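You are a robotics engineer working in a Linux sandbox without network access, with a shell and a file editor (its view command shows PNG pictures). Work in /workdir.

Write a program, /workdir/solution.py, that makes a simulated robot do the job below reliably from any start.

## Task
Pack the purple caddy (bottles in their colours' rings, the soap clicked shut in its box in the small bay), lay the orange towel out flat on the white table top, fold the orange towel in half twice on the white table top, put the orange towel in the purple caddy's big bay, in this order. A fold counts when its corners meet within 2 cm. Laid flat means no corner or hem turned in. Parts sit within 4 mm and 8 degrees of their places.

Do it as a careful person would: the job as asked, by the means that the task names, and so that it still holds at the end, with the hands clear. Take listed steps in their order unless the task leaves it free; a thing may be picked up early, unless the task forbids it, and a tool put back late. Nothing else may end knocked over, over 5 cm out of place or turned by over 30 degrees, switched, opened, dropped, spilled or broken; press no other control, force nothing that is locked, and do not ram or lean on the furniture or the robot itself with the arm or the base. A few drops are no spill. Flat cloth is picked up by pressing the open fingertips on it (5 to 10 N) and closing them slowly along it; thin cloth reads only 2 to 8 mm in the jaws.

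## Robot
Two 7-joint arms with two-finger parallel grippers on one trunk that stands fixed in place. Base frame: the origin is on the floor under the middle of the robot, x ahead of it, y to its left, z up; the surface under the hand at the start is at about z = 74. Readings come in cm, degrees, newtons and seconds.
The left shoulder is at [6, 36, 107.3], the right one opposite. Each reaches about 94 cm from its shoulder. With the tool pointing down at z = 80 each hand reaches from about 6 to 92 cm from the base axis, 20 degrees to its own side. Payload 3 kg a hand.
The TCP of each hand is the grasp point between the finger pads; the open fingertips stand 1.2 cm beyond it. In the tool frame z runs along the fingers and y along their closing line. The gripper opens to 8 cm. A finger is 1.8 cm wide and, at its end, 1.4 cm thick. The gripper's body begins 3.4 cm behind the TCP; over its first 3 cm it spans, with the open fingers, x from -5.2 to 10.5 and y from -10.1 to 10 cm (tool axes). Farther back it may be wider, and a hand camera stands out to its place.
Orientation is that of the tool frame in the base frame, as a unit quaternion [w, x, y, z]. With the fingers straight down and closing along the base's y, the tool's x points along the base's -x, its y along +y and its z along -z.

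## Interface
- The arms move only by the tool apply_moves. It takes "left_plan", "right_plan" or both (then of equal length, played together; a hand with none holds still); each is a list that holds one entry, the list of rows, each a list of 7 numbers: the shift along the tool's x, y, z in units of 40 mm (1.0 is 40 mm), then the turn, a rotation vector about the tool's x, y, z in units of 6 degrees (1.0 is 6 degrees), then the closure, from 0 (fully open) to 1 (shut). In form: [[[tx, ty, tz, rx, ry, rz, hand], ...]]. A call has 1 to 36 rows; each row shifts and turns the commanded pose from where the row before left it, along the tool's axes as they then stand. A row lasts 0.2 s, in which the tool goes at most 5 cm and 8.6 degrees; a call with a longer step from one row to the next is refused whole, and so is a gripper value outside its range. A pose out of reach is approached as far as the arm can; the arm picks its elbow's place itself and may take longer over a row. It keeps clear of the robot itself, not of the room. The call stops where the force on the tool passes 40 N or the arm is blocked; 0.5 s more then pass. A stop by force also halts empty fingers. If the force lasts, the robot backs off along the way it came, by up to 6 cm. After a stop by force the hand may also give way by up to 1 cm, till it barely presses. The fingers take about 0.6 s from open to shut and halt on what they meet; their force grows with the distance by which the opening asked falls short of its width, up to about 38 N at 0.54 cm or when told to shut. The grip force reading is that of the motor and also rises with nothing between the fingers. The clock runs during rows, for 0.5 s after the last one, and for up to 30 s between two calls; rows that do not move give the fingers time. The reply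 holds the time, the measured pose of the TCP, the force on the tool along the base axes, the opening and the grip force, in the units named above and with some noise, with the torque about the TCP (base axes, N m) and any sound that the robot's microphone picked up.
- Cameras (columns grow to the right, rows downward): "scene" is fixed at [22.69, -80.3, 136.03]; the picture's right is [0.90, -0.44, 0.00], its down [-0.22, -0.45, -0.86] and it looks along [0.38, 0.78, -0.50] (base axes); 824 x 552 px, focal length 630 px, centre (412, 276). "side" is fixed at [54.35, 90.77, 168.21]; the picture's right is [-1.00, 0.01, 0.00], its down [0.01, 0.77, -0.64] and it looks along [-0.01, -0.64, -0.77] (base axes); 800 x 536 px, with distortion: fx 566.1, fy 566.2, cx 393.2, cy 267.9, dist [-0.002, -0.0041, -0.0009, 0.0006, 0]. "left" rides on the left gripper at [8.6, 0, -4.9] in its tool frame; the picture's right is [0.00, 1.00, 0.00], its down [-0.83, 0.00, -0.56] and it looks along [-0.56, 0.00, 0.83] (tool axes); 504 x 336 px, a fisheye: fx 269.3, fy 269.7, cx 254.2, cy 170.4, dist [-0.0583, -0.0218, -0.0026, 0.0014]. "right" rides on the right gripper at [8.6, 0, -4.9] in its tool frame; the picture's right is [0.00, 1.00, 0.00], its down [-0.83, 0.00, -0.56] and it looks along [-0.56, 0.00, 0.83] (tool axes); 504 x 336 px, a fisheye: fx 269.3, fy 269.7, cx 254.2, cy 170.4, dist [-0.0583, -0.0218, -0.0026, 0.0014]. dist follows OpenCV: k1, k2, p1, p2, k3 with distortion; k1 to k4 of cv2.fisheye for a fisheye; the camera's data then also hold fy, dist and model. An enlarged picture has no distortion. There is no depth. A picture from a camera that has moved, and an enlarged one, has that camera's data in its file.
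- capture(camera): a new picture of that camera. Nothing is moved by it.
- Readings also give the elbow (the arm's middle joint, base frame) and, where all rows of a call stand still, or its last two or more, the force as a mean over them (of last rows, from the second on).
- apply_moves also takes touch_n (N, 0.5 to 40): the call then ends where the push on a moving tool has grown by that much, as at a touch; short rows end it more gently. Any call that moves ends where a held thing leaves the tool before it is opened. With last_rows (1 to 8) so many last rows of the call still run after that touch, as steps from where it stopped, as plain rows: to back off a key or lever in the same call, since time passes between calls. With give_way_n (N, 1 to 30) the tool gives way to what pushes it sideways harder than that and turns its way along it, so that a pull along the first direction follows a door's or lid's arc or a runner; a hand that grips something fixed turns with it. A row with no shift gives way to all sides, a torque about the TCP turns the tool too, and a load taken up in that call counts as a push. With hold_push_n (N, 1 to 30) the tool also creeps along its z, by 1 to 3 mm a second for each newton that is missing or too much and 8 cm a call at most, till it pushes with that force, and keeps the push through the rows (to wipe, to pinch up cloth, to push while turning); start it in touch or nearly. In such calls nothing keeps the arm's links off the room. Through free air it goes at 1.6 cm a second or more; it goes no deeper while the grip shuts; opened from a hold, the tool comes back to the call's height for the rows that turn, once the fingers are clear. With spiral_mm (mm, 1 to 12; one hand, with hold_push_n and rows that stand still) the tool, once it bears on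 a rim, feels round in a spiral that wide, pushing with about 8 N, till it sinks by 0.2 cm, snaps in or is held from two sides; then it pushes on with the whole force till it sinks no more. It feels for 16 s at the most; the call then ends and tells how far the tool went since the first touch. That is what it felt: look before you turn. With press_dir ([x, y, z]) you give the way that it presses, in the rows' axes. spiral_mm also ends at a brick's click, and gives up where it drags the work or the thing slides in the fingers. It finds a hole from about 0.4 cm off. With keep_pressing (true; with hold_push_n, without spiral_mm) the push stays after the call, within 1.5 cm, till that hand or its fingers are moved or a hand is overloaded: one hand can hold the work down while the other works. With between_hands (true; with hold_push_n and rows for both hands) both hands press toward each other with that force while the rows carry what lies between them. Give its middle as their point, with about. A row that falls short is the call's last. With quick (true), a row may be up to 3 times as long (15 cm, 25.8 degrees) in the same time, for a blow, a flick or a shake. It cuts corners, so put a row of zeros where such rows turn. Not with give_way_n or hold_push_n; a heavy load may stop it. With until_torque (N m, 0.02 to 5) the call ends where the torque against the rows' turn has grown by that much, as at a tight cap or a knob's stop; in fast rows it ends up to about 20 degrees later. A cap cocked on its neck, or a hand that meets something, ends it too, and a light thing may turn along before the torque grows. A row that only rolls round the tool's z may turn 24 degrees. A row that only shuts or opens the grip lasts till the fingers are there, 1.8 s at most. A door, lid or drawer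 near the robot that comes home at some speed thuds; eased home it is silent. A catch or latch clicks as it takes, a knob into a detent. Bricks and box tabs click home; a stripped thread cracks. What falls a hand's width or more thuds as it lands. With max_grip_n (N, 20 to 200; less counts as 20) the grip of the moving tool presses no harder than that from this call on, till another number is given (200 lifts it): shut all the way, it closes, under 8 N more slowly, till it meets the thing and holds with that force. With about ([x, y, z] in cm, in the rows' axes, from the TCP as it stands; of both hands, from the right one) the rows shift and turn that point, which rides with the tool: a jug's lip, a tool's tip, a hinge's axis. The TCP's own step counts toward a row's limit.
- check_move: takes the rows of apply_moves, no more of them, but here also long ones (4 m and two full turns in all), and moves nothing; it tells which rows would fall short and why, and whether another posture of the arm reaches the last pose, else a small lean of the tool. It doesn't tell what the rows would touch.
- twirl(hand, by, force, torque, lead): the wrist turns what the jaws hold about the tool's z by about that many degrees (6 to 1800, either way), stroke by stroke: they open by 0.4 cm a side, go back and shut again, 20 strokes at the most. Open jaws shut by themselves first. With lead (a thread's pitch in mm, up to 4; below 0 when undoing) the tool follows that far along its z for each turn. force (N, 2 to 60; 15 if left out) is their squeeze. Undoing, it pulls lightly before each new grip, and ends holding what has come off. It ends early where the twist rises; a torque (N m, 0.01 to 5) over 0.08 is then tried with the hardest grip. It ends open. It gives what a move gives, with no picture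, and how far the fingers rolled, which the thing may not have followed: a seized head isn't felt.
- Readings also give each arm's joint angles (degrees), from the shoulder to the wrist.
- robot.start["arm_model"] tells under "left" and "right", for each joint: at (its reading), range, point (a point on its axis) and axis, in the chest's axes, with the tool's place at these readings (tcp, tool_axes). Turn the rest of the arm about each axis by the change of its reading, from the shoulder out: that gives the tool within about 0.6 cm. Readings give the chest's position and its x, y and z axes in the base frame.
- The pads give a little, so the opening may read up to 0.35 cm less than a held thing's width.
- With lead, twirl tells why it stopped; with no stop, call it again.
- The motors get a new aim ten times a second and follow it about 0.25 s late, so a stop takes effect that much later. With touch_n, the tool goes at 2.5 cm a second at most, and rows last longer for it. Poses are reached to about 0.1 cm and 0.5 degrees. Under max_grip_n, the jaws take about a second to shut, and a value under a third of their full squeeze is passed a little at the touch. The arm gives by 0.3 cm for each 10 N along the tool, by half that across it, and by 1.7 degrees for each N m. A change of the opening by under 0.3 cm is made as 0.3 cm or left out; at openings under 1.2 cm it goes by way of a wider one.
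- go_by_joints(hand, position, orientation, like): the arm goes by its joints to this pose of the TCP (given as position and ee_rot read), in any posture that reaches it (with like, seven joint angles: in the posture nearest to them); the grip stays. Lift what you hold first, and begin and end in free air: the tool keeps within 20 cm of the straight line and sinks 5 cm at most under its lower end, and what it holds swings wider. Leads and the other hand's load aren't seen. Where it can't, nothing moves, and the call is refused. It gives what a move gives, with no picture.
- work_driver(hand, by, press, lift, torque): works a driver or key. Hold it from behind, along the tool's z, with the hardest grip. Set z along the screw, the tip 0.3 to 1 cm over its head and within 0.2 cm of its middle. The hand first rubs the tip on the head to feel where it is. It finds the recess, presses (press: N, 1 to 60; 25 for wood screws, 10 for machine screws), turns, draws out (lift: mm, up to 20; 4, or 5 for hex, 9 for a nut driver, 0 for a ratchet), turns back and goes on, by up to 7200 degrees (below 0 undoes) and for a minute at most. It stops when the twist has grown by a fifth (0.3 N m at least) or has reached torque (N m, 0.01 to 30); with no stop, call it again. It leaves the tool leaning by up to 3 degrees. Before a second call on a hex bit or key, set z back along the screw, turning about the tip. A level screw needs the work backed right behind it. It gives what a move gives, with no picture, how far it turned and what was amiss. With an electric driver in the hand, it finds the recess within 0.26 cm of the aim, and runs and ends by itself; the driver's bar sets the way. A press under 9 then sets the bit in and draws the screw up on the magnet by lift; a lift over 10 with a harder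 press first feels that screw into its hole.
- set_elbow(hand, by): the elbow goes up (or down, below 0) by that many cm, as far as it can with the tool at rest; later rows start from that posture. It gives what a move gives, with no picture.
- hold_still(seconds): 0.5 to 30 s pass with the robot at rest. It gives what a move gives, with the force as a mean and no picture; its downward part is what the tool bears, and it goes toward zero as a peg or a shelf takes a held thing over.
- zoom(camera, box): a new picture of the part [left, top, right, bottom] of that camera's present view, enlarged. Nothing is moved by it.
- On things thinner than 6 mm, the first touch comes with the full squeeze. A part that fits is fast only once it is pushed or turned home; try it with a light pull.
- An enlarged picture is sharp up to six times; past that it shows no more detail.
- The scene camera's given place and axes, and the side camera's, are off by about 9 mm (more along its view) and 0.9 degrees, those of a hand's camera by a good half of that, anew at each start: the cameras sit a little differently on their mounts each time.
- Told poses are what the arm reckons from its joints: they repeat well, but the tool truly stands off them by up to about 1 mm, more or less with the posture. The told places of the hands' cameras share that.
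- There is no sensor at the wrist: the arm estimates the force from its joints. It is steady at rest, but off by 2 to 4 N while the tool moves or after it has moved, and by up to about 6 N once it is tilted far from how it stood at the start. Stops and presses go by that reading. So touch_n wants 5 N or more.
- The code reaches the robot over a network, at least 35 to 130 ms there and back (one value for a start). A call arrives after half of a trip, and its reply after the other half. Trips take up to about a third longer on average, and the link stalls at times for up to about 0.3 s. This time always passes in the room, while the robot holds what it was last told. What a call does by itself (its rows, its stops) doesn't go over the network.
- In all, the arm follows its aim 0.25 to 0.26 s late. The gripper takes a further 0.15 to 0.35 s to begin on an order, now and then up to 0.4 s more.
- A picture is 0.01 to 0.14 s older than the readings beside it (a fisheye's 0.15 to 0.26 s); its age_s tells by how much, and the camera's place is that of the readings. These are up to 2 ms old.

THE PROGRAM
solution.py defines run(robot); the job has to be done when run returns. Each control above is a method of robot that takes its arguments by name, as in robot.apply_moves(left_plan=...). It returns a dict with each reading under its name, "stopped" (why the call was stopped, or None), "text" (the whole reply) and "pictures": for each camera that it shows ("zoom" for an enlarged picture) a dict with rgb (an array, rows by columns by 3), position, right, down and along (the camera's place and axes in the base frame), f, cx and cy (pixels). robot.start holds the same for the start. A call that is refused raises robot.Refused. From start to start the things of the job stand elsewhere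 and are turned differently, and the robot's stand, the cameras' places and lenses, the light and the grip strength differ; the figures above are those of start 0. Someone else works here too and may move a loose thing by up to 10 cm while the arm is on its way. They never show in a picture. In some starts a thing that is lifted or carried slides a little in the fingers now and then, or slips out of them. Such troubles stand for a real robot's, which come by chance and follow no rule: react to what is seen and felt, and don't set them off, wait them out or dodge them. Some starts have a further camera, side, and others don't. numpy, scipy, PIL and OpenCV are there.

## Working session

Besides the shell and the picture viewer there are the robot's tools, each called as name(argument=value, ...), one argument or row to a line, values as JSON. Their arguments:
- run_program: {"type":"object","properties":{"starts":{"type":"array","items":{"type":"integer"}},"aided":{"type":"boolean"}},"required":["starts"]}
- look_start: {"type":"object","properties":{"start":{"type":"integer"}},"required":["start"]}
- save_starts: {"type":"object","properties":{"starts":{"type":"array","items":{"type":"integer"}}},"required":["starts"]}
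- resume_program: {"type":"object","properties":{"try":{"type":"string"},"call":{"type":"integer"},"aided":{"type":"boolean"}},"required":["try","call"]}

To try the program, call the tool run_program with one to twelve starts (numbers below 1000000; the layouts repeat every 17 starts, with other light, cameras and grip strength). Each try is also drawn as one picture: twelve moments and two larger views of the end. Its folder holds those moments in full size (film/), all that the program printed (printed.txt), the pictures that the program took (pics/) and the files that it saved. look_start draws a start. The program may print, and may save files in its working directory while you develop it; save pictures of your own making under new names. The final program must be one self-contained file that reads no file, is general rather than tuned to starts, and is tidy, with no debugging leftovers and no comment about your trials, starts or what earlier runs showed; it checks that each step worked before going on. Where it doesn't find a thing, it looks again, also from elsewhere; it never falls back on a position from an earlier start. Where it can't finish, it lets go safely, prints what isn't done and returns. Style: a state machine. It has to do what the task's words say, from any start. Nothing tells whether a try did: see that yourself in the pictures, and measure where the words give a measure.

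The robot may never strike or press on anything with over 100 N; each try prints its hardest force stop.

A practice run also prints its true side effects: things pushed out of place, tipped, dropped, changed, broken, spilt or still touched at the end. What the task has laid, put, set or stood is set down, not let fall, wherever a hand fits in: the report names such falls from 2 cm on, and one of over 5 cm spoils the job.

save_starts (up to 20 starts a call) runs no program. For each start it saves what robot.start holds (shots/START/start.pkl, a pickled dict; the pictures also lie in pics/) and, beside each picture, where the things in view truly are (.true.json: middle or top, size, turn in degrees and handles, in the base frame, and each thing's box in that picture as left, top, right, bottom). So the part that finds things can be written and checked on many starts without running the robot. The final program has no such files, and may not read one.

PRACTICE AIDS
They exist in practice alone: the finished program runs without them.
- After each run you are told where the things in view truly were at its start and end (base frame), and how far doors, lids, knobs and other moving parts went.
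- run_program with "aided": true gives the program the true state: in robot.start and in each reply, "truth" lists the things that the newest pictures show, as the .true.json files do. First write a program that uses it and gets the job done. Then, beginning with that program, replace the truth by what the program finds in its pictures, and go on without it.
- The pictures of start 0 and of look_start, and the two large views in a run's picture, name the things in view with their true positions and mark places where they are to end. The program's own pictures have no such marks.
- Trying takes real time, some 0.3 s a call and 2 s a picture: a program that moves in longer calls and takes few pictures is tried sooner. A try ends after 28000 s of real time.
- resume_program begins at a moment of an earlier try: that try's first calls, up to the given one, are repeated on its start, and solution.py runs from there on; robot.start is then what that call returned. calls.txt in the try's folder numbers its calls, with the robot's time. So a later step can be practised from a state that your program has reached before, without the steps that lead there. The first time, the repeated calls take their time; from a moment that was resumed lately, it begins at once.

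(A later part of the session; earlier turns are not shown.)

run_program(
  starts=[0,1,2,3,4,5,6,8,10,12,15,16],
  aided=true,
)

```text
start 0: the program ran to its end; ended at 263 s after 138 calls; force stops 0; side effects: none; picture: runs/035_start0/film.png
truly, at the start (base frame, cm): soap box middle [48.9, 44.8, 75.8], turned 101.0 degrees; soap bar middle [59.1, 49.7, 75.7], turned 12.0 degrees; shampoo bottle middle [39.5, 53.9, 79.5], turned -143.0 degrees; rinse bottle middle [40.2, 32.2, 79.5], turned 154.0 degrees; soap box lid middle [60.2, 36.6, 75.3], turned 179.0 degrees; orange towel middle [62.9, 10.8, 76.5], its own corners [[58.4, 23.5, 75.6], [63.6, 11.7, 74.3], [70.8, -1.9, 74.3], [59.1, 18.1, 79.2]], 24% lying open; white table top top [68.5, 12.5, 74.0], turned -90.0 degrees; purple caddy's big bay top [61.4, -20.0, 74.5], turned -90.0 degrees; bath caddy middle [58.0, -20.0, 76.9], turned -90.0 degrees
truly, at the end (base frame, cm): soap box middle [41.6, -13.9, 76.3], turned 90.0 degrees; soap bar middle [41.6, -13.7, 77.4], turned -90.0 degrees; shampoo bottle middle [41.4, -21.6, 80.0], turned 45.0 degrees; rinse bottle middle [41.5, -27.9, 80.0], turned 96.0 degrees; soap box lid middle [41.6, -13.9, 78.9], turned 90.0 degrees; orange towel middle [62.9, 10.8, 76.5], its own corners [[58.4, 23.5, 75.6], [63.6, 11.7, 74.3], [70.8, -1.9, 74.3], [59.1, 18.1, 79.2]], 24% lying open; white table top top [68.5, 12.5, 74.0], turned -90.0 degrees; purple caddy's big bay top [61.3, -19.9, 74.5], turned -90.0 degrees
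truly, parts that move: floor fan vanes turns from 0 (shut) to 180 (open) degrees: 0 at the start, 0 to 0 on the way, 0 at the end
done 0

start 1: the program ran to its end; ended at 273 s after 144 calls; force stops 0; side effects: none; picture: runs/035_start1/film.png
truly, at the start (base frame, cm): soap box middle [63.3, 25.2, 75.8], turned 122.0 degrees; soap bar middle [78.8, 27.1, 75.7], turned 25.0 degrees; shampoo bottle middle [42.2, 25.0, 79.5], turned 119.0 degrees; rinse bottle middle [53.7, 26.7, 79.5], turned -72.0 degrees; soap box lid middle [44.3, 13.5, 75.3], turned 47.0 degrees; orange towel middle [59.1, -8.5, 76.2], its own corners [[54.5, 3.9, 74.4], [60.7, -8.2, 74.3], [68.2, -21.4, 74.4], [54.5, -0.7, 77.3]], 26% lying open; white table top top [68.5, -7.5, 74.0], turned -90.0 degrees; purple caddy's big bay top [61.4, -40.0, 74.5], turned -90.0 degrees; bath caddy middle [58.0, -40.0, 76.9], turned -90.0 degrees; floor fan vanes middle [68.8, 61.9, 99.0], turned to 0.0 degrees (shut 0.0, open 180.0)
truly, at the end (base frame, cm): soap box middle [41.7, -33.9, 76.3], turned 90.0 degrees; soap bar middle [41.6, -33.6, 77.4], turned -90.0 degrees; shampoo bottle middle [41.5, -41.9, 80.0], turned 97.0 degrees; rinse bottle middle [41.5, -48.1, 80.0], turned -98.0 degrees; soap box lid middle [41.7, -33.9, 78.9], turned 90.0 degrees; orange towel middle [59.1, -8.5, 76.2], its own corners [[54.5, 3.9, 74.4], [60.7, -8.2, 74.3], [68.2, -21.4, 74.4], [54.5, -0.7, 77.3]], 26% lying open; white table top top [68.5, -7.5, 74.0], turned -90.0 degrees; purple caddy's big bay top [61.4, -40.0, 74.5], turned -90.0 degrees
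truly, parts that move: floor fan vanes turns from 0 (shut) to 180 (open) degrees: 0 at the start, 0 to 0 on the way, 0 at the end
done 0

start 2: the program ran to its end; ended at 287 s after 162 calls; force stops 0; side effects: none; picture: runs/035_start2/film.png
truly, at the start (base frame, cm): soap box middle [51.4, 34.9, 75.8], turned -12.0 degrees; soap bar middle [73.1, 25.6, 75.7], turned -133.0 degrees; shampoo bottle middle [43.6, 25.5, 79.5], turned 110.0 degrees; rinse bottle middle [31.4, 27.0, 79.5], turned 14.0 degrees; soap box lid middle [62.9, 23.7, 75.3], turned -96.0 degrees; orange towel middle [56.9, 0.7, 76.5], its own corners [[52.0, 12.7, 74.8], [57.7, 1.5, 74.3], [64.4, -11.9, 74.3], [52.9, 8.1, 78.4]], 23% lying open; white table top top [63.5, -2.5, 74.0], turned -90.0 degrees; purple caddy's big bay top [56.4, -35.0, 74.5], turned -90.0 degrees; bath caddy middle [53.0, -35.0, 76.9], turned -90.0 degrees; floor fan vanes middle [63.8, 66.8, 99.0], turned to 0.0 degrees (shut 0.0, open 180.0)
truly, at the end (base frame, cm): soap box middle [51.4, 34.9, 75.8], turned -12.0 degrees; soap bar middle [73.1, 25.6, 75.7], turned -133.0 degrees; shampoo bottle middle [43.6, 25.5, 79.5], turned 110.0 degrees; rinse bottle middle [36.7, -43.2, 80.0], turned -19.0 degrees; soap box lid middle [62.9, 23.7, 75.3], turned -96.0 degrees; orange towel middle [56.9, 0.7, 76.5], its own corners [[52.0, 12.7, 74.8], [57.7, 1.5, 74.3], [64.4, -11.9, 74.3], [52.9, 8.1, 78.4]], 23% lying open; white table top top [63.5, -2.5, 74.0], turned -90.0 degrees; purple caddy's big bay top [56.4, -35.0, 74.5], turned -90.0 degrees; bath caddy middle [53.0, -35.0, 76.9], turned -90.0 degrees
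truly, parts that move: floor fan vanes turns from 0 (shut) to 180 (open) degrees: 0 at the start, 0 to 0 on the way, 0 at the end
FAILED 7

start 3: the program ran to its end; ended at 527 s after 288 calls; force stops 0; side effects: none; picture: runs/035_start3/film.png
truly, at the start (base frame, cm): soap box middle [73.4, 23.1, 75.8], turned -35.0 degrees; soap bar middle [58.6, 8.7, 75.7], turned -72.0 degrees; shampoo bottle middle [54.7, 26.7, 79.5], turned -95.0 degrees; rinse bottle middle [56.0, 16.6, 79.5], turned 175.0 degrees; soap box lid middle [85.7, 10.8, 75.3], turned 31.0 degrees; orange towel middle [78.3, -13.0, 76.5], its own corners [[72.3, -1.7, 76.2], [79.3, -12.3, 74.3], [87.0, -24.9, 74.3], [73.7, -5.2, 78.3]], 23% lying open; purple caddy's big bay top [76.4, -45.0, 74.5], turned -90.0 degrees; bath caddy middle [73.0, -45.0, 76.9], turned -90.0 degrees
truly, at the end (base frame, cm): soap box middle [72.4, 22.9, 75.8], turned -35.0 degrees; soap bar middle [72.1, 22.9, 76.9], turned -35.0 degrees; shampoo bottle middle [56.6, -47.0, 80.0], turned 91.0 degrees; rinse bottle middle [56.6, -53.1, 80.0], turned 113.0 degrees; soap box lid middle [72.4, 22.9, 78.4], turned 145.0 degrees; orange towel middle [78.3, -13.0, 76.5], its own corners [[72.3, -1.7, 76.2], [79.3, -12.3, 74.3], [87.0, -24.9, 74.3], [73.7, -5.2, 78.3]], 23% lying open; purple caddy's big bay top [76.4, -45.0, 74.5], turned -90.0 degrees
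truly, parts that move: floor fan vanes turns from 0 (shut) to 180 (open) degrees: 0 at the start, 0 to 0 on the way, 0 at the end
FAILED 7

start 4: the program ran to its end; ended at 666 s after 339 calls; force stops 0; side effects: none; picture: runs/035_start4/film.png
truly, at the start (base frame, cm): soap box middle [52.9, 30.5, 75.8], turned -3.0 degrees; soap bar middle [49.6, 18.1, 75.7], turned 48.0 degrees; shampoo bottle middle [42.7, 28.8, 79.5], turned -7.0 degrees; rinse bottle middle [40.2, 13.9, 79.5], turned -143.0 degrees; soap box lid middle [69.7, 23.2, 75.3], turned 7.0 degrees; orange towel middle [60.4, -3.1, 76.7], its own corners [[58.3, 9.2, 74.8], [62.1, -1.6, 74.3], [66.6, -15.4, 74.4], [55.4, -2.2, 74.3]], 22% lying open; white table top top [68.5, -7.5, 74.0], turned -90.0 degrees; purple caddy's big bay top [61.4, -40.0, 74.5], turned -90.0 degrees; bath caddy middle [58.0, -40.0, 76.9], turned -90.0 degrees; floor fan vanes middle [68.8, 61.9, 99.0], turned to 0.0 degrees (shut 0.0, open 180.0)
truly, at the end (base frame, cm): soap box middle [53.2, 30.9, 75.8], turned -1.0 degrees; soap bar middle [53.7, 31.2, 76.9], turned 180.0 degrees; shampoo bottle middle [41.7, -41.9, 80.0], turned -178.0 degrees; rinse bottle middle [41.4, -48.1, 80.0], turned 141.0 degrees; soap box lid middle [65.7, 27.6, 75.3], turned 0.0 degrees; orange towel middle [60.4, -3.1, 76.7], its own corners [[58.3, 9.2, 74.8], [62.1, -1.6, 74.3], [66.6, -15.4, 74.4], [55.4, -2.2, 74.3]], 22% lying open; white table top top [68.5, -7.5, 74.0], turned -90.0 degrees; purple caddy's big bay top [61.4, -40.0, 74.5], turned -90.0 degrees; floor fan vanes middle [68.8, 61.9, 99.0], turned to 0.0 degrees (shut 0.0, open 180.0)
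truly, parts that move: floor fan vanes turns from 0 (shut) to 180 (open) degrees: 0 at the start, 0 to 0 on the way, 0 at the end
FAILED 7

start 5: the program ran to its end; ended at 380 s after 203 calls; force stops 0; side effects: none; picture: runs/035_start5/film.png
truly, at the start (base frame, cm): soap box middle [69.3, 21.7, 75.8], turned 90.0 degrees; soap bar middle [61.0, 14.1, 75.7], turned -91.0 degrees; shampoo bottle middle [41.7, 6.3, 79.5], turned -10.0 degrees; rinse bottle middle [38.8, 29.7, 79.5], turned -16.0 degrees; soap box lid middle [51.7, 22.7, 75.3], turned 36.0 degrees; orange towel middle [60.8, -7.5, 76.6], its own corners [[51.1, 0.3, 75.5], [61.6, -6.1, 74.3], [72.2, -17.5, 74.3], [54.9, -2.5, 78.8]], 21% lying open; white table top top [68.5, -7.5, 74.0], turned -90.0 degrees; purple caddy's big bay top [61.4, -40.0, 74.5], turned -90.0 degrees; bath caddy middle [58.0, -40.0, 76.9], turned -90.0 degrees; floor fan vanes middle [68.8, 61.8, 99.0], turned to 0.0 degrees (shut 0.0, open 180.0)
truly, at the end (base frame, cm): soap box middle [41.7, -47.0, 76.3], turned -74.0 degrees; soap bar middle [41.9, -47.1, 77.4], turned 106.0 degrees; shampoo bottle middle [44.0, -54.9, 80.0], turned -72.0 degrees; rinse bottle middle [45.7, -60.8, 80.0], turned -118.0 degrees; soap box lid middle [41.7, -47.0, 79.0], turned -73.0 degrees; orange towel middle [60.8, -7.5, 76.6], its own corners [[51.1, 0.3, 75.5], [61.6, -6.1, 74.3], [72.2, -17.5, 74.3], [54.9, -2.5, 78.8]], 21% lying open; white table top top [68.5, -7.5, 74.0], turned -90.0 degrees; purple caddy's big bay top [62.4, -47.5, 74.5], turned -73.0 degrees
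truly, parts that move: floor fan vanes turns from 0 (shut) to 180 (open) degrees: 0 at the start, 0 to 0 on the way, 0 at the end
done 1

start 6: the program ran to its end; ended at 359 s after 195 calls; force stops 0; side effects: none; picture: runs/035_start6/film.png
truly, at the start (base frame, cm): soap box middle [67.6, 23.7, 75.8], turned -76.0 degrees; soap bar middle [82.2, 33.5, 75.7], turned -1.0 degrees; shampoo bottle middle [75.3, 25.9, 79.5], turned 147.0 degrees; rinse bottle middle [52.7, 39.6, 79.5], turned -130.0 degrees; soap box lid middle [58.0, 23.7, 75.3], turned -180.0 degrees; orange towel middle [62.5, 0.9, 76.4], its own corners [[56.3, 12.2, 75.8], [63.2, 1.4, 74.3], [71.8, -10.8, 74.4], [57.4, 8.7, 78.6]], 24% lying open; white table top top [78.5, 2.5, 74.0], turned -90.0 degrees; purple caddy's big bay top [71.4, -30.0, 74.5], turned -90.0 degrees; bath caddy middle [68.0, -30.0, 76.9], turned -90.0 degrees
truly, at the end (base frame, cm): soap box middle [51.7, -24.0, 76.3], turned -89.0 degrees; soap bar middle [51.5, -24.0, 77.4], turned -88.0 degrees; shampoo bottle middle [51.8, -31.8, 80.0], turned 116.0 degrees; rinse bottle middle [51.6, -38.2, 80.0], turned 157.0 degrees; soap box lid middle [51.7, -24.0, 78.9], turned 91.0 degrees; orange towel middle [62.5, 0.9, 76.4], its own corners [[56.3, 12.2, 75.8], [63.2, 1.4, 74.3], [71.8, -10.8, 74.4], [57.4, 8.7, 78.6]], 24% lying open; white table top top [78.5, 2.5, 74.0], turned -90.0 degrees; purple caddy's big bay top [71.4, -30.0, 74.5], turned -90.0 degrees
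truly, parts that move: floor fan vanes turns from 0 (shut) to 180 (open) degrees: 0 at the start, 0 to 0 on the way, 0 at the end
done 1

start 8: the program ran to its end; ended at 347 s after 195 calls; force stops 0; side effects: none; picture: runs/035_start8/film.png
truly, at the start (base frame, cm): soap box middle [47.4, 31.8, 75.8], turned -178.0 degrees; soap bar middle [65.4, 31.4, 75.7], turned 62.0 degrees; shampoo bottle middle [41.7, 23.7, 79.5], turned -35.0 degrees; rinse bottle middle [74.3, 21.0, 79.5], turned -52.0 degrees; soap box lid middle [59.6, 20.2, 75.3], turned 133.0 degrees; orange towel middle [57.5, -3.5, 76.6], its own corners [[57.6, 10.0, 74.8], [58.8, -2.9, 74.3], [61.7, -17.4, 74.5], [50.7, -0.8, 74.3]], 23% lying open; white table top top [73.5, -2.5, 74.0], turned -90.0 degrees; purple caddy's big bay top [66.4, -35.0, 74.5], turned -90.0 degrees; bath caddy middle [63.0, -35.0, 76.9], turned -90.0 degrees; floor fan vanes middle [73.8, 66.9, 99.0], turned to 0.0 degrees (shut 0.0, open 180.0)
truly, at the end (base frame, cm): soap box middle [46.9, -28.7, 76.3], turned 90.0 degrees; soap bar middle [46.8, -28.6, 77.4], turned 90.0 degrees; shampoo bottle middle [46.8, -36.8, 80.0], turned -54.0 degrees; rinse bottle middle [46.6, -43.1, 80.0], turned -152.0 degrees; soap box lid middle [46.9, -28.7, 78.9], turned 90.0 degrees; orange towel middle [57.5, -3.5, 76.6], its own corners [[57.6, 10.0, 74.8], [58.8, -2.9, 74.3], [61.7, -17.4, 74.5], [50.7, -0.8, 74.3]], 23% lying open; white table top top [73.5, -2.5, 74.0], turned -90.0 degrees; purple caddy's big bay top [66.4, -35.0, 74.5], turned -90.0 degrees
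truly, parts that move: floor fan vanes turns from 0 (shut) to 180 (open) degrees: 0 at the start, 0 to 0 on the way, 0 at the end
done 1

start 10: the program ran to its end; ended at 706 s after 350 calls; force stops 0; side effects: none; picture: runs/035_start10/film.png
truly, at the start (base frame, cm): soap box middle [36.3, 16.4, 75.8], turned 89.0 degrees; soap bar middle [48.9, 10.4, 75.7], turned -120.0 degrees; shampoo bottle middle [27.6, 19.6, 79.5], turned 165.0 degrees; rinse bottle middle [61.0, 9.2, 79.5], turned -73.0 degrees; soap box lid middle [33.1, 4.7, 75.3], turned -167.0 degrees; orange towel middle [50.8, -20.5, 76.6], its own corners [[43.9, -11.3, 74.8], [51.8, -19.5, 74.3], [60.9, -31.7, 74.3], [45.8, -13.0, 78.8]], 22% lying open; white table top top [58.5, -17.5, 74.0], turned -90.0 degrees; purple caddy's big bay top [51.4, -50.0, 74.5], turned -90.0 degrees; bath caddy middle [48.0, -50.0, 76.9], turned -90.0 degrees; floor fan vanes middle [58.8, 51.9, 99.0], turned to 0.0 degrees (shut 0.0, open 180.0)
truly, at the end (base frame, cm): soap box middle [35.6, 17.3, 75.8], turned 87.0 degrees; soap bar middle [35.4, 17.5, 76.9], turned -94.0 degrees; shampoo bottle middle [31.6, -51.8, 80.0], turned -122.0 degrees; rinse bottle middle [31.5, -58.1, 80.0], turned -156.0 degrees; soap box lid middle [50.2, 17.3, 75.3], turned -91.0 degrees; orange towel middle [50.8, -20.5, 76.6], its own corners [[43.9, -11.3, 74.8], [51.8, -19.5, 74.3], [60.9, -31.7, 74.3], [45.8, -13.0, 78.8]], 22% lying open; white table top top [58.5, -17.5, 74.0], turned -90.0 degrees; purple caddy's big bay top [51.4, -50.0, 74.5], turned -90.0 degrees; bath caddy middle [48.0, -50.0, 76.9], turned -90.0 degrees
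truly, parts that move: floor fan vanes turns from 0 (shut) to 180 (open) degrees: 0 at the start, 0 to 0 on the way, 0 at the end
FAILED 7

start 12: the program ran to its end; ended at 341 s after 183 calls; force stops 0; side effects: none; picture: runs/035_start12/film.png
truly, at the start (base frame, cm): soap box middle [55.0, 32.8, 75.8], turned -12.0 degrees; soap bar middle [74.1, 29.1, 75.7], turned -34.0 degrees; shampoo bottle middle [45.6, 34.2, 79.5], turned -95.0 degrees; rinse bottle middle [47.4, 21.9, 79.5], turned -108.0 degrees; soap box lid middle [59.0, 24.0, 75.3], turned -169.0 degrees; orange towel middle [59.9, -3.5, 76.6], its own corners [[59.6, 9.9, 75.1], [61.3, -3.1, 74.3], [64.9, -17.7, 74.3], [52.3, -1.7, 76.3]], 23% lying open; white table top top [73.5, -2.5, 74.0], turned -90.0 degrees; purple caddy's big bay top [66.4, -35.0, 74.5], turned -90.0 degrees; bath caddy middle [63.0, -35.0, 76.9], turned -90.0 degrees; floor fan vanes middle [73.8, 66.8, 99.0], turned to 0.0 degrees (shut 0.0, open 180.0)
truly, at the end (base frame, cm): soap box middle [46.7, -28.8, 76.3], turned -90.0 degrees; soap bar middle [46.7, -28.9, 77.4], turned -90.0 degrees; shampoo bottle middle [46.5, -36.9, 80.0], turned 93.0 degrees; rinse bottle middle [46.7, -43.1, 80.0], turned -175.0 degrees; soap box lid middle [46.7, -28.8, 78.9], turned 90.0 degrees; orange towel middle [59.9, -3.5, 76.6], its own corners [[59.6, 9.9, 75.1], [61.3, -3.1, 74.3], [64.9, -17.7, 74.3], [52.3, -1.7, 76.3]], 23% lying open; white table top top [73.5, -2.5, 74.0], turned -90.0 degrees; purple caddy's big bay top [66.4, -35.0, 74.5], turned -90.0 degrees
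truly, parts that move: floor fan vanes turns from 0 (shut) to 180 (open) degrees: 0 at the start, 0 to 0 on the way, 0 at the end
done 1

start 15: the program ran to its end; ended at 454 s after 232 calls; force stops 0; side effects: none; picture: runs/035_start15/film.png
truly, at the start (base frame, cm): soap box middle [51.3, 28.7, 75.8], turned -12.0 degrees; soap bar middle [67.0, 23.4, 75.7], turned 162.0 degrees; shampoo bottle middle [27.6, 28.4, 79.5], turned 68.0 degrees; rinse bottle middle [29.6, 18.4, 79.5], turned -133.0 degrees; soap box lid middle [57.6, 16.2, 75.3], turned -97.0 degrees; orange towel middle [46.7, -7.3, 76.3], its own corners [[46.5, 5.0, 75.7], [47.6, -6.4, 74.3], [49.7, -22.5, 75.0], [46.2, 2.1, 77.8]], 25% lying open; white table top top [58.5, -7.5, 74.0], turned -90.0 degrees; purple caddy's big bay top [51.4, -40.0, 74.5], turned -90.0 degrees; floor fan vanes middle [58.8, 61.8, 99.0], turned to 0.0 degrees (shut 0.0, open 180.0); bath caddy middle [48.0, -40.0, 76.9], turned -90.0 degrees
truly, at the end (base frame, cm): soap box middle [51.3, 28.7, 75.8], turned -12.0 degrees; soap bar middle [67.0, 23.4, 75.7], turned 162.0 degrees; shampoo bottle middle [27.6, 28.4, 79.5], turned 68.0 degrees; rinse bottle middle [31.7, -48.1, 80.0], turned -159.0 degrees; soap box lid middle [57.6, 16.2, 75.3], turned -97.0 degrees; orange towel middle [46.7, -7.3, 76.3], its own corners [[46.5, 5.0, 75.7], [47.6, -6.4, 74.3], [49.7, -22.5, 75.0], [46.2, 2.1, 77.8]], 25% lying open; white table top top [58.5, -7.5, 74.0], turned -90.0 degrees; purple caddy's big bay top [51.4, -40.0, 74.5], turned -90.0 degrees; floor fan vanes middle [58.8, 61.8, 99.0], turned to 0.0 degrees (shut 0.0, open 180.0)
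truly, parts that move: floor fan vanes turns from 0 (shut) to 180 (open) degrees: 0 at the start, 0 to 0 on the way, 0 at the end
FAILED 7

start 16: the program ran to its end; ended at 301 s after 162 calls; force stops 0; side effects: none; picture: runs/035_start16/film.png
truly, at the start (base frame, cm): soap box middle [52.9, 22.0, 75.8], turned 5.0 degrees; soap bar middle [67.2, 22.0, 75.7], turned 78.0 degrees; shampoo bottle middle [33.8, 31.6, 79.5], turned 27.0 degrees; rinse bottle middle [70.8, 32.1, 79.5], turned 55.0 degrees; soap box lid middle [41.2, 21.2, 75.3], turned -60.0 degrees; orange towel middle [47.7, -5.3, 76.5], its own corners [[39.4, 3.6, 75.8], [48.6, -4.2, 74.3], [58.6, -15.8, 74.3], [42.7, 1.5, 79.5]], 22% lying open; white table top top [63.5, -2.5, 74.0], turned -90.0 degrees; purple caddy's big bay top [56.4, -35.0, 74.5], turned -90.0 degrees; bath caddy middle [53.0, -35.0, 76.9], turned -90.0 degrees; floor fan vanes middle [63.8, 66.9, 99.0], turned to 0.0 degrees (shut 0.0, open 180.0)
truly, at the end (base frame, cm): soap box middle [36.6, -28.7, 76.3], turned 90.0 degrees; soap bar middle [36.5, -28.9, 77.4], turned -90.0 degrees; shampoo bottle middle [36.7, -36.9, 80.0], turned 116.0 degrees; rinse bottle middle [36.5, -43.0, 80.0], turned -46.0 degrees; soap box lid middle [36.6, -28.7, 78.9], turned 90.0 degrees; orange towel middle [47.7, -5.3, 76.5], its own corners [[39.4, 3.6, 75.8], [48.6, -4.2, 74.3], [58.6, -15.8, 74.3], [42.7, 1.5, 79.5]], 22% lying open; white table top top [63.5, -2.5, 74.0], turned -90.0 degrees; purple caddy's big bay top [56.4, -35.0, 74.5], turned -90.0 degrees
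truly, parts that move: floor fan vanes turns from 0 (shut) to 180 (open) degrees: 0 at the start, 0 to 0 on the way, 0 at the end
done 0
```

```bash
cd /workdir; for s in 2 3 4 5 6 8 10 12 15; do echo "== $s"; grep -h "SETBACK" runs/035_start$s/log.txt | cut -c1-200; done
```

```text
== 2
[ 103] SETBACK the red bottle is not in its place 119.3 r [36.69, -43.18, 92.46] F[0.1, -2.4, -1.7] w4.97 J[-31, -20, 12, 162, 26, 52, -144]  None
[ 134] SETBACK the red bottle is not to be seen on the table 154.1 l [62.81, 21.73, 111.75] F[0.0, -2.1, -0.9] w8.0 J[-36, 21, 58, 93, -13, 87, 24]  None
[ 165] SETBACK the red bottle is not to be seen on the table 183.3 r [62.98, -20.87, 112.01] F[0.4, -1.0, -1.1] w7.98 J[13, 13, 1, 92, 3, 87, 14]  None
[ 186] SETBACK the red bottle is not to be seen on the table 209.7 l [63.01, 21.9, 112.05] F[0.0, -2.2, 0.1] w8.0 J[15, 13, -2, 92, 3, 86, 12]  None
[ 217] SETBACK the red bottle is not to be seen on the table 235.0 r [62.87, -20.93, 112.01] F[1.1, -1.5, -1.0] w7.98 J[9, 13, 6, 92, 2, 86, 14]  None
[ 235] SETBACK the red bottle is not to be seen on the table 261.3 l [62.97, 21.91, 112.03] F[-1.7, -1.3, -1.2] w8.0 J[15, 13, -2, 93, 3, 86, 12]  None
[ 256] SETBACK the red bottle is not to be seen on the table 286.5 r [62.89, -20.77, 112.02] F[0.4, -0.6, -0.5] w7.98 J[6, 13, 9, 92, 1, 86, 15]  None
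== 3
[ 135] SETBACK the place for the green bottle is not where it was 155.1 r [58.95, -51.09, 101.09] F[-0.6, -1.9, -3.5] w3.9 J[30, -1, -43, 133, -25, 36, 65]  None
[ 302] SETBACK the left hand did not get to [72.1 23.  87. ]: None 340.9 l [71.84, 22.98, 85.5] F[-0.5, -1.9, 0.6] w1.0 J[32, 39, -23, 98, 20, 47, -36] heard: snap None
[ 327] SETBACK the right hand did not get to [72.  22.9 82.2]: None 375.4 r [69.88, 11.97, 91.1] F[-1.3, -0.9, 0.6] w0.95 J[33, 73, 15, 26, -13, 84, 39]  None
[ 354] SETBACK the left hand did not get to [72.  22.9 87. ]: None 414.4 l [71.87, 22.97, 85.51] F[-0.4, -0.2, -0.8] w1.0 J[35, 41, -27, 98, 24, 48, -3]  None
[ 379] SETBACK the right hand did not get to [72.1 22.9 82.2]: None 448.8 r [70.06, 11.5, 91.46] F[-0.9, -0.6, -1.8] w1.05 J[34, 69, 8, 31, -6, 82, 38]  None
[ 410] SETBACK the left hand did not get to [72.1 22.9 87. ]: None 493.3 l [71.95, 22.89, 85.31] F[-3.1, -1.4, -1.0] w0.93 J[37, 42, -30, 97, 26, 49, -4]  None
[ 434] SETBACK the right hand did not get to [72.3 22.9 82.2]: None 527.3 r [69.97, 11.69, 91.49] F[-2.0, 0.4, -0.9] w1.02 J[35, 69, 6, 31, -4, 82, 37]  None
== 4
[ 168] SETBACK the jaws read 0.0 cm, not 3.5, round the soap 188.4 l [49.7, 18.08, 77.21] F[0.0, 0.4, -1.1] w0.0 J[6, 25, 13, 140, -20, 16, -95]  None
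[ 261] SETBACK the lid does not go down on the box 306.0 l [53.52, 30.74, 80.44] F[0.6, -0.6, -1.5] w5.64 J[57, 28, -43, 140, 42, 21, -24]  stopped in row 27 (left hand): the force on the tool changed
[ 332] SETBACK the soap box is not to be seen on the table 414.6 r [45.68, -52.92, 94.96] F[-0.4, -1.3, -0.3] w7.99 J[7, -10, -31, 148, -8, 41, -168]  None
[ 371] SETBACK the lid is not where it was 474.3 l [65.44, 27.36, 85.87] F[-0.5, -0.5, 0.0] w7.99 J[9, 25, 0, 119, -8, 33, 15]  None
[ 413] SETBACK the lid is not where it was 538.4 l [65.42, 27.29, 85.86] F[0.6, 0.6, 0.4] w7.99 J[18, 26, -9, 119, -1, 33, 10]  None
[ 452] SETBACK the lid is not where it was 602.2 l [65.45, 27.23, 85.79] F[0.0, -0.4, -0.7] w7.99 J[28, 27, -19, 119, 8, 33, 4]  None
[ 495] SETBACK the lid is not where it was 665.7 l [65.49, 27.27, 85.8] F[0.1, 0.2, -0.7] w7.99 J[43, 31, -34, 118, 21, 35, -5]  None
== 5
[ 124] SETBACK the jaws read 2.3 cm, not 3.9, round the green bottle 146.2 r [44.97, -38.58, 86.8] F[2.5, -0.2, -1.2] w2.31 J[-15, 0, 12, 153, -13, 35, -36]  None
== 6
[ 157] SETBACK the place for the green bottle is not where it was 179.1 l [53.69, -36.16, 100.78] F[0.9, -0.7, -3.2] w3.92 J[57, 65, -2, 32, 4, 64, -5]  None
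== 8
[ 170] SETBACK the jaws read 0.0 cm, not 3.5, round the soap 192.9 l [65.3, 31.44, 77.24] F[-1.0, 2.4, 1.9] w0.0 J[-4, 37, 8, 116, -10, 28, -108]  None
== 10
[ 215] SETBACK the lid does not go down on the box 234.9 l [35.54, 17.6, 79.68] F[-0.1, 0.6, 2.5] w5.62 J[37, 8, -4, 164, 4, 8, -62]  stopped in row 2 (left hand): the force on the tool changed by as 
[ 280] SETBACK the soap box is not to be seen on the table 329.1 r [38.45, -65.45, 95.04] F[1.0, -0.4, -0.9] w8.0 J[-26, -8, -16, 148, -3, 40, -170]  None
[ 329] SETBACK the soap box is not to be seen on the table 408.1 r [38.14, -65.81, 94.93] F[1.3, 1.7, -0.8] w8.0 J[-41, -8, -2, 147, -1, 40, -172]  None
[ 360] SETBACK the soap box is not to be seen on the table 454.7 l [39.45, 7.66, 94.96] F[0.3, 0.0, 1.1] w8.0 J[36, -8, 4, 148, 1, 40, -168]  None
[ 414] SETBACK the soap box is not to be seen on the table 546.5 r [38.24, -65.94, 94.97] F[0.1, 1.3, -0.3] w8.0 J[0, -10, -43, 147, -10, 41, -166]  None
[ 460] SETBACK the soap box is not to be seen on the table 625.2 r [38.51, -65.67, 94.9] F[1.3, -0.2, 0.4] w8.0 J[-13, -8, -30, 147, -7, 40, -168]  None
[ 511] SETBACK the soap box is not to be seen on the table 705.2 r [38.61, -65.58, 94.8] F[0.0, 0.8, 0.3] w8.0 J[-24, -8, -18, 147, -4, 40, -170]  None
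== 12
[ 142] SETBACK the place for the green bottle is not where it was 147.3 r [49.03, -41.06, 101.29] F[0.4, -0.2, -1.4] w3.92 J[134, 27, -135, 153, 3, 36, 55]  None
== 15
[ 106] SETBACK the red bottle is not in its place 124.6 r [31.72, -48.14, 92.04] F[0.4, -1.3, -1.1] w5.0 J[-21, -22, -10, 164, 8, 55, -156]  None
[ 156] SETBACK the red bottle is not to be seen on the table 172.0 l [45.75, 19.39, 94.92] F[-0.5, 0.6, 1.5] w8.01 J[17, -9, 6, 149, 1, 40, -167]  None
[ 205] SETBACK the red bottle is not to be seen on the table 226.8 l [45.77, 19.37, 94.86] F[-0.5, -0.1, 1.1] w8.01 J[9, -9, 14, 149, 3, 40, -169]  None
[ 248] SETBACK the red bottle is not to be seen on the table 289.0 l [45.72, 19.45, 94.97] F[-1.1, 0.8, 0.5] w8.01 J[51, -10, -29, 149, -8, 40, -160]  None
[ 286] SETBACK the red bottle is not to be seen on the table 343.8 l [45.73, 19.49, 94.9] F[-1.1, 0.3, 1.9] w8.01 J[45, -10, -23, 149, -6, 40, -162]  None
[ 324] SETBACK the red bottle is not to be seen on the table 398.3 l [45.76, 19.5, 94.93] F[-0.3, -0.6, 1.0] w8.01 J[37, -9, -15, 149, -4, 40, -163]  None
[ 361] SETBACK the red bottle is not to be seen on the table 453.3 l [45.72, 19.49, 94.89] F[-1.2, -0.5, 1.7] w8.01 J[31, -9, -9, 149, -2, 40, -164]  None
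```

```bash
cd /workdir; for s in 2 ; do echo "== $s"; head -42 runs/035_start$s/log.txt | cut -c1-220; done; ls runs/035_start2/pics | head -40
```

```text
== 2
[  16]   caddy [54.23, -34.76, 74.0] 178.52 rings 0.0
[  16]   caddy [54.23, -34.76, 74.0] 178.52 rings 0.0
[  16]   caddy [54.23, -34.76, 74.0] -1.48 rings 0.18
[  16]   caddy [54.23, -34.76, 74.0] -1.48 rings 0.74
[  17]   found green [[[44.69, 25.63, 74.0], -6.47, 0.27]]
[  17]   found yellow [[[74.01, 25.47, 74.0], 47.08, 0.16]]
[  17]   found pink [[[52.41, 34.77, 74.0], 167.83, 0.31], [[63.79, 23.67, 74.0], 85.62, 0.07]]
[  18]   found red [[[32.02, 27.75, 74.0], 3.66, 0.27]]
[  40] mount right [0.07, 0.14, -1.2, -0.1, -0.14, -0.43] misfit 0.04 [5, 1, 1, 1, 2, 1]
[  62] mount left [-0.49, -0.89, -0.3, -0.02, 0.54, 0.12] misfit 0.05 [2, 5, 4, 5, 5, 4]
[  63] table [-24.62, -13.61] [45.28, 78.89] {'red': array([-16.37,  -8.02,   0.5 ]), 'green': array([-16.38,  -1.87,   0.5 ])}
[  63]    error caddy survey [0.32, -0.01, 0.0] yaw -0.23 true tilt 0 at [53.0, -35.0, 76.9]
[  63]    error green bottle survey [0.02, -0.05, 0.0] yaw 0.0 true tilt 0 at [43.6, 25.5, 79.5]
[  63]    error soap survey [-0.03, -0.12, 0.0] yaw 0.11 true tilt 0 at [73.1, 25.6, 75.7]
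[  63]    error soap box survey [0.06, -0.17, 0.0] yaw -0.23 true tilt 0 at [51.4, 34.9, 75.8]
[  63]    error lid survey [-0.07, -0.06, 0.0] yaw 0.99 true tilt 0 at [62.9, 23.7, 75.3]
[  63]    error red bottle survey [-0.11, -0.08, 0.0] yaw 0.0 true tilt 0 at [31.4, 27.0, 79.5]
[  63] take red bottle right score 2.82 [31.29, 26.92, 82.15] 140.79 [-15.5, 12.64] -> [36.92, -42.97, 82.65] 105.0 [-5.18, 19.32]
[  80]    follow red bottle whole 1.0 misfit 0.07 moved [0.26, 0.12, 0.0]
[  80]    error red bottle before the grip [0.15, 0.04, 0.0] yaw 0.0 true tilt 0 at [31.4, 27.0, 79.5]
[  84] gripped 98.5 r [31.57, 27.06, 82.2] F[1.6, -2.0, -0.5] w3.91 J[41, 44, 27, 100, 2, 35, -82]  None
[  85]    carry 36 heights [1.38, 2.2, 1.38, 1.38, 1.38, 1.38, 1.38, 1.38, 4.52, 4.52, 4.52, 4.52]
[  94]    ring [-0.15, -0.2, 0.0] 0.76
[  94]    error caddy by ring [0.17, -0.21, 0.0] yaw -0.23 true tilt 0 at [53.0, -35.0, 76.9]
[  94]    carry 5 heights [0.0, 0.0]
[  99] lowered 114.9 r [36.82, -43.12, 83.09] F[-1.0, -2.6, 1.2] w3.86 J[-31, -1, 14, 162, 32, 34, -151]  stopped in row 15 (right hand): the force on the tool changed by as much as was asked; the
[  99]    stays high by 0.44
[ 103]    placed red bottle [25] 0.07 [-0.16, 0.78, 0.0] -16.08
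[ 103]    error red bottle placed [-0.09, 0.82, 0.0] yaw 0.0 true tilt 0 at [36.7, -43.2, 80.0]
[ 103]    error red bottle goal [0.07, 0.03, 0.0] yaw 0.0 true tilt 0 at [36.7, -43.2, 80.0]
[ 103] SETBACK the red bottle is not in its place 119.3 r [36.69, -43.18, 92.46] F[0.1, -2.4, -1.7] w4.97 J[-31, -20, 12, 162, 26, 52, -144]  None
[ 104]     truth {'soap box': ([51.4, 34.9, 75.8], 0), 'soap bar': ([73.1, 25.6, 75.7], 0), 'shampoo b': ([43.6, 25.5, 79.5], 0), 'rinse bot': ([36.7, -43.2, 80.0], 0), 'soap box ': ([62.9, 23.7, 75.3], 0), 'bath cadd': 
[ 134]    refit caddy 4 0.06 [0.14, 0.33, 0.0]
[ 134]    refit green bottle 4 0.1 [0.04, 0.27, 0.0]
[ 134]    refit soap 3 0.03 [0.03, -0.01, 0.0]
[ 134]    refit soap box 4 0.07 [0.01, -0.01, 0.0]
[ 134]    refit lid 4 0.07 [0.1, 0.05, 0.0]
[ 134]    refit red bottle 0 inf None
[ 134] SETBACK the red bottle is not to be seen on the table 154.1 l [62.81, 21.73, 111.75] F[0.0, -2.1, -0.9] w8.0 J[-36, 21, 58, 93, -13, 87, 24]  None
[ 135]     truth {'soap box': ([51.4, 34.9, 75.8], 0), 'soap bar': ([73.1, 25.6, 75.7], 0), 'shampoo b': ([43.6, 25.5, 79.5], 0), 'rinse bot': ([36.7, -43.2, 80.0], 0), 'soap box ': ([62.9, 23.7, 75.3], 0)}
[ 164]    refit caddy 4 0.07 [-0.03, 0.03, 0.0]
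[ 165]    refit green bottle 4 0.09 [-0.02, -0.01, 0.0]
000_left.json
000_left.png
000_right.json
000_right.png
000_scene.json
000_scene.png
000_side.json
000_side.png
003_left.json
003_left.png
007_left.json
007_left.png
011_right.json
011_right.png
014_right.json
014_right.png
021_right.json
021_right.png
025_right.json
025_right.png
029_right.json
029_right.png
037_left.json
037_left.png
041_left.json
041_left.png
045_left.json
045_left.png
053_right.json
053_right.png
064_right.json
064_right.png
074_right.json
074_right.png
075_scene.json
075_scene.png
081_right.json
081_right.png
087_right.json
087_right.png
```

```bash
cd /workdir; for s in 4 ; do echo "== $s"; sed -n 14,200p runs/035_start$s/log.txt | cut -c1-200 | head -90; done
```

```text
== 4
[  64]    error red bottle survey [-0.04, 0.09, 0.0] yaw 0.0 true tilt 0 at [40.2, 13.9, 79.5]
[  64]    error soap survey [0.01, 0.02, 0.0] yaw -0.45 true tilt 0 at [49.6, 18.1, 75.7]
[  64]    error soap box survey [0.0, -0.02, 0.0] yaw 0.25 true tilt 0 at [52.9, 30.5, 75.8]
[  64]    error lid survey [0.01, 0.03, 0.0] yaw -0.5 true tilt 0 at [69.7, 23.2, 75.3]
[  65] take red bottle right score 5.45 [40.16, 13.99, 82.15] 105.93 [0.0, 0.0] -> [41.75, -48.12, 82.65] 30.0 [0.0, 0.0]
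[  79]    follow red bottle whole 1.0 misfit 0.04 moved [-0.07, -0.13, 0.0]
[  79]    error red bottle before the grip [-0.11, -0.04, 0.0] yaw 0.0 true tilt 0 at [40.2, 13.9, 79.5]
[  90] gripped 105.0 r [40.09, 13.91, 82.18] F[-1.6, -2.0, 0.2] w3.93 J[34, 33, 22, 114, -20, 36, -37]  None
[  90]    carry 34 heights [1.26, 1.26, 1.26, 1.26, 1.26, 1.26, 1.26, 4.4, 4.4, 4.4, 4.4, 4.4]
[ 101]    ring [-0.25, 0.1, 0.0] 0.97
[ 101]    error caddy by ring [-0.16, 0.06, 0.0] yaw 0.22 true tilt 0 at [58.0, -40.0, 76.9]
[ 101]    carry 5 heights [0.0, 0.0]
[ 107] lowered 121.0 r [41.55, -48.11, 82.68] F[-2.1, 0.2, 1.5] w3.93 J[-11, 4, -7, 160, 1, 16, -50]  stopped in row 16 (right hand): the force on the tool changed by as much as was asked; the
[ 107]    stays high by 0.03
[ 112]    placed red bottle [26] 0.11 [0.43, 0.26, 0.0] -1.94
[ 112]    error red bottle placed [0.53, 0.34, 0.0] yaw 0.0 true tilt 0 at [41.4, -48.1, 80.0]
[ 112]    error red bottle goal [0.1, 0.08, 0.0] yaw 0.0 true tilt 0 at [41.4, -48.1, 80.0]
[ 112] take green bottle right score 4.58 [42.65, 28.89, 82.15] 100.32 [-1.79, 9.84] -> [41.46, -41.87, 82.65] -75.0 [2.59, -9.66]
[ 118]    follow green bottle whole 1.0 misfit 0.06 moved [-0.1, -0.15, 0.0]
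[ 118]    error green bottle before the grip [-0.15, -0.06, 0.0] yaw 0.0 true tilt 0 at [42.7, 28.8, 79.5]
[ 122] gripped 141.1 r [42.52, 28.73, 82.1] F[-0.8, -1.6, 1.4] w3.93 J[44, 51, 20, 84, -13, 40, -35]  None
[ 122]    carry 41 heights [1.68, 1.68, 1.68, 1.68, 1.68, 1.68, 1.68, 1.68, 1.68, 4.82, 4.82, 4.82, 10.78, 13.18]
[ 144]    ring [0.15, -0.05, 0.0] 0.71
[ 144]    error caddy by ring [-0.01, 0.01, 0.0] yaw 0.22 true tilt 0 at [58.0, -40.0, 76.9]
[ 145]    carry 5 heights [0.0, 0.0]
[ 151] lowered 160.5 r [41.71, -41.85, 82.64] F[-0.6, 0.4, 0.8] w3.89 J[34, 4, -46, 163, -32, 11, 95]  stopped in row 16 (right hand): the force on the tool changed by as much as was asked; the
[ 151]    stays high by -0.01
[ 155]    placed green bottle [25] 0.09 [0.19, -0.49, 0.0] -2.9
[ 155]    error green bottle placed [0.1, -0.51, 0.0] yaw 0.0 true tilt 0 at [41.7, -41.9, 80.0]
[ 155]    error green bottle goal [-0.09, -0.02, 0.0] yaw 0.0 true tilt 0 at [41.7, -41.9, 80.0]
[ 155] take soap left score 5.31 [49.61, 18.12, 77.25] -132.45 [0.0, 0.0] -> [52.9, 30.48, 78.45] -2.75 [0.0, 0.0]
[ 165]    follow soap whole 1.0 misfit 0.02 moved [0.04, -0.0, 0.0]
[ 165]    error soap before the grip [0.05, 0.02, 0.0] yaw -0.29 true tilt 0 at [49.6, 18.1, 75.7]
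[ 168] gripped 188.4 l [49.7, 18.08, 77.21] F[0.0, 0.4, -1.1] w0.0 J[6, 25, 13, 140, -20, 16, -95]  None
[ 168] SETBACK the jaws read 0.0 cm, not 3.5, round the soap 188.4 l [49.7, 18.08, 77.21] F[0.0, 0.4, -1.1] w0.0 J[6, 25, 13, 140, -20, 16, -95]  None
[ 169]     truth {'soap box': ([52.9, 30.5, 75.8], 0), 'soap bar': ([44.3, 21.1, 75.7], 0), 'shampoo b': ([41.7, -41.9, 80.0], 0), 'rinse bot': ([41.4, -48.1, 80.0], 0), 'soap box ': ([69.7, 23.2, 75.
[ 193]    refit caddy 4 0.1 [0.2, 0.06, 0.0]
[ 194]   caddy [58.09, -39.85, 74.0] 0.01 rings 0.27
[ 194]   caddy [58.09, -39.85, 74.0] 0.01 rings 0.73
[ 194]   caddy [58.09, -39.85, 74.0] -179.99 rings 0.0
[ 194]   caddy [58.09, -39.85, 74.0] -179.99 rings 0.0
[ 194]    refit caddy 4 0.1 [0.07, -0.07, 0.0]
[ 194]    refit soap 0 inf None
[ 194]    refit soap box 4 0.05 [-0.05, 0.0, 0.0]
[ 194]    refit lid 4 0.03 [-0.05, -0.02, 0.0]
[ 215]    free fit soap [44.28, 21.13, 75.65] [-0.02, 0.02, 1.0] 0.02
[ 216]    error soap review [-0.02, 0.03, 0.0] yaw 1.16 true tilt 0 at [44.3, 21.1, 75.7]
[ 216]    error soap box review [-0.04, -0.01, 0.0] yaw -0.11 true tilt 0 at [52.9, 30.5, 75.8]
[ 216]    error lid review [-0.04, 0.01, 0.0] yaw -1.0 true tilt 0 at [69.7, 23.2, 75.3]
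[ 216] take soap left score 5.32 [44.28, 21.13, 77.25] -126.84 [0.0, 0.0] -> [52.86, 30.49, 78.45] -3.11 [0.0, 0.0]
[ 220]    follow soap whole 1.0 misfit 0.02 moved [-0.01, 0.05, 0.0]
[ 220]    error soap before the grip [-0.03, 0.08, 0.0] yaw 0.52 true tilt 0 at [44.3, 21.1, 75.7]
[ 223] gripped 264.2 l [44.28, 21.2, 77.26] F[0.2, 1.5, -0.3] w3.56 J[38, 20, -12, 151, 23, 10, -124]  None
[ 223]    carry 21 heights [1.41, 1.41, 1.41, 5.01, 5.01, 5.01, 5.01]
[ 229]    follow soap box whole 0.52 misfit 0.04 moved [-0.08, 0.02, 0.0]
[ 229]    error soap box as target [-0.13, 0.01, 0.0] yaw 0.23 true tilt 0 at [52.9, 30.5, 75.8]
[ 229]    carry 5 heights [0.0, 0.0]
[ 234] lowered 275.7 l [52.75, 30.58, 78.82] F[1.1, 0.4, -0.7] w3.56 J[53, 29, -39, 138, 46, 25, -29]  stopped in row 14 (left hand): the force on the tool changed by as much as was asked; the 
[ 234]    stays high by 0.37
[ 237]    follow soap box whole 1.0 misfit 0.04 moved [0.11, -0.04, 0.0]
[ 237]    error soap box as target [-0.02, 0.06, 0.0] yaw 0.13 true tilt 0 at [52.9, 30.4, 75.8]
[ 237]    placed soap [48] 0.08 [0.09, 0.17, 0.0] -0.84
[ 237]    error soap placed [0.18, 0.03, 0.0] yaw -0.71 true tilt 0 at [52.8, 30.6, 76.9]
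[ 237]    error soap goal [0.08, -0.14, 0.0] yaw 0.13 true tilt 0 at [52.8, 30.6, 76.9]
[ 237] take lid left score 5.3 [69.66, 23.21, 76.2] 6.0 [0.0, 0.0] -> [52.88, 30.46, 79.4] -2.87 [0.0, 0.0]
[ 241]    follow lid whole 1.0 misfit 0.04 moved [-0.01, -0.0, 0.0]
[ 241]    error lid before the grip [-0.05, 0.01, 0.0] yaw -0.41 true tilt 0 at [69.7, 23.2, 75.3]
[ 245] gripped 291.3 l [69.73, 23.18, 76.16] F[0.4, 0.4, -0.5] w5.64 J[46, 54, -38, 99, 46, 44, -8]  None
[ 245]    carry 10 heights [1.54, 1.54, 5.14, 5.14]
[ 251]    follow soap box whole 0.4 misfit 0.04 moved [-0.11, 0.0, 0.0]
[ 251]    error soap box as target [-0.13, 0.07, 0.0] yaw 0.12 true tilt 0 at [52.9, 30.4, 75.8]
[ 251]    carry 5 heights [0.0, 0.0]
[ 261] hooked, high 1.04 306.0 l [53.52, 30.74, 80.44] F[0.6, -0.6, -1.5] w5.64 J[57, 28, -43, 140, 42, 21, -24]  stopped in row 27 (left hand): the force on the tool changed by as much as was asked; 
[ 261] SETBACK the lid does not go down on the box 306.0 l [53.52, 30.74, 80.44] F[0.6, -0.6, -1.5] w5.64 J[57, 28, -43, 140, 42, 21, -24]  stopped in row 27 (left hand): the force on the tool changed
[ 262]     truth {'soap box': ([53.2, 30.9, 75.8], 0), 'soap bar': ([53.7, 31.2, 76.9], 0), 'shampoo b': ([41.7, -41.9, 80.0], 0), 'rinse bot': ([41.4, -48.1, 80.0], 0), 'soap box ': ([52.9, 30.8, 79.
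[ 262]    carry 11 heights [1.8, 1.8, 1.48, -1.8]
[ 269] lowered 313.2 l [66.36, 27.27, 76.82] F[-0.5, -0.2, -0.4] w5.64 J[46, 47, -36, 112, 42, 32, -19]  stopped in row 8 (left hand): the force on the tool changed by as much as was asked; the c
[ 290]    refit caddy 4 0.11 [0.14, -0.08, 0.0]
[ 291]   caddy [58.06, -39.82, 74.0] 0.06 rings 0.28
[ 291]   caddy [58.06, -39.82, 74.0] 0.06 rings 0.72
[ 292]   caddy [58.06, -39.82, 74.0] -179.94 rings 0.0
[ 292]   caddy [58.06, -39.82, 74.0] -179.94 rings 0.0
[ 292]    refit caddy 4 0.11 [0.16, -0.1, 0.0]
[ 292]    refit soap box 4 0.17 [0.38, 0.42, 0.0]
[ 292]    refit lid 4 0.05 [-0.91, 0.09, 0.0]
[ 309]    free fit soap box [53.23, 30.83, 75.76] [-0.0, 0.07, 1.0] 0.15
[ 332]    free fit soap box [40.35, -47.12, 73.22] [0.18, -0.3, 0.94] 0.33
[ 332] SETBACK the soap box is not to be seen on the table 414.6 r [45.68, -52.92, 94.96] F[-0.4, -1.3, -0.3] w7.99 J[7, -10, -31, 148, -8, 41, -168]  None
[ 333]     truth {'soap box': ([53.2, 30.9, 75.8], 0), 'soap bar': ([53.7, 31.2, 76.9], 0), 'shampoo b': ([41.7, -41.9, 80.0], 0), 'rinse bot': ([41.4, -48.1, 80.0], 0), 'soap box ': ([65.7, 27.6, 75.
[ 351]    refit caddy 4 0.11 [0.13, -0.11, 0.0]
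```

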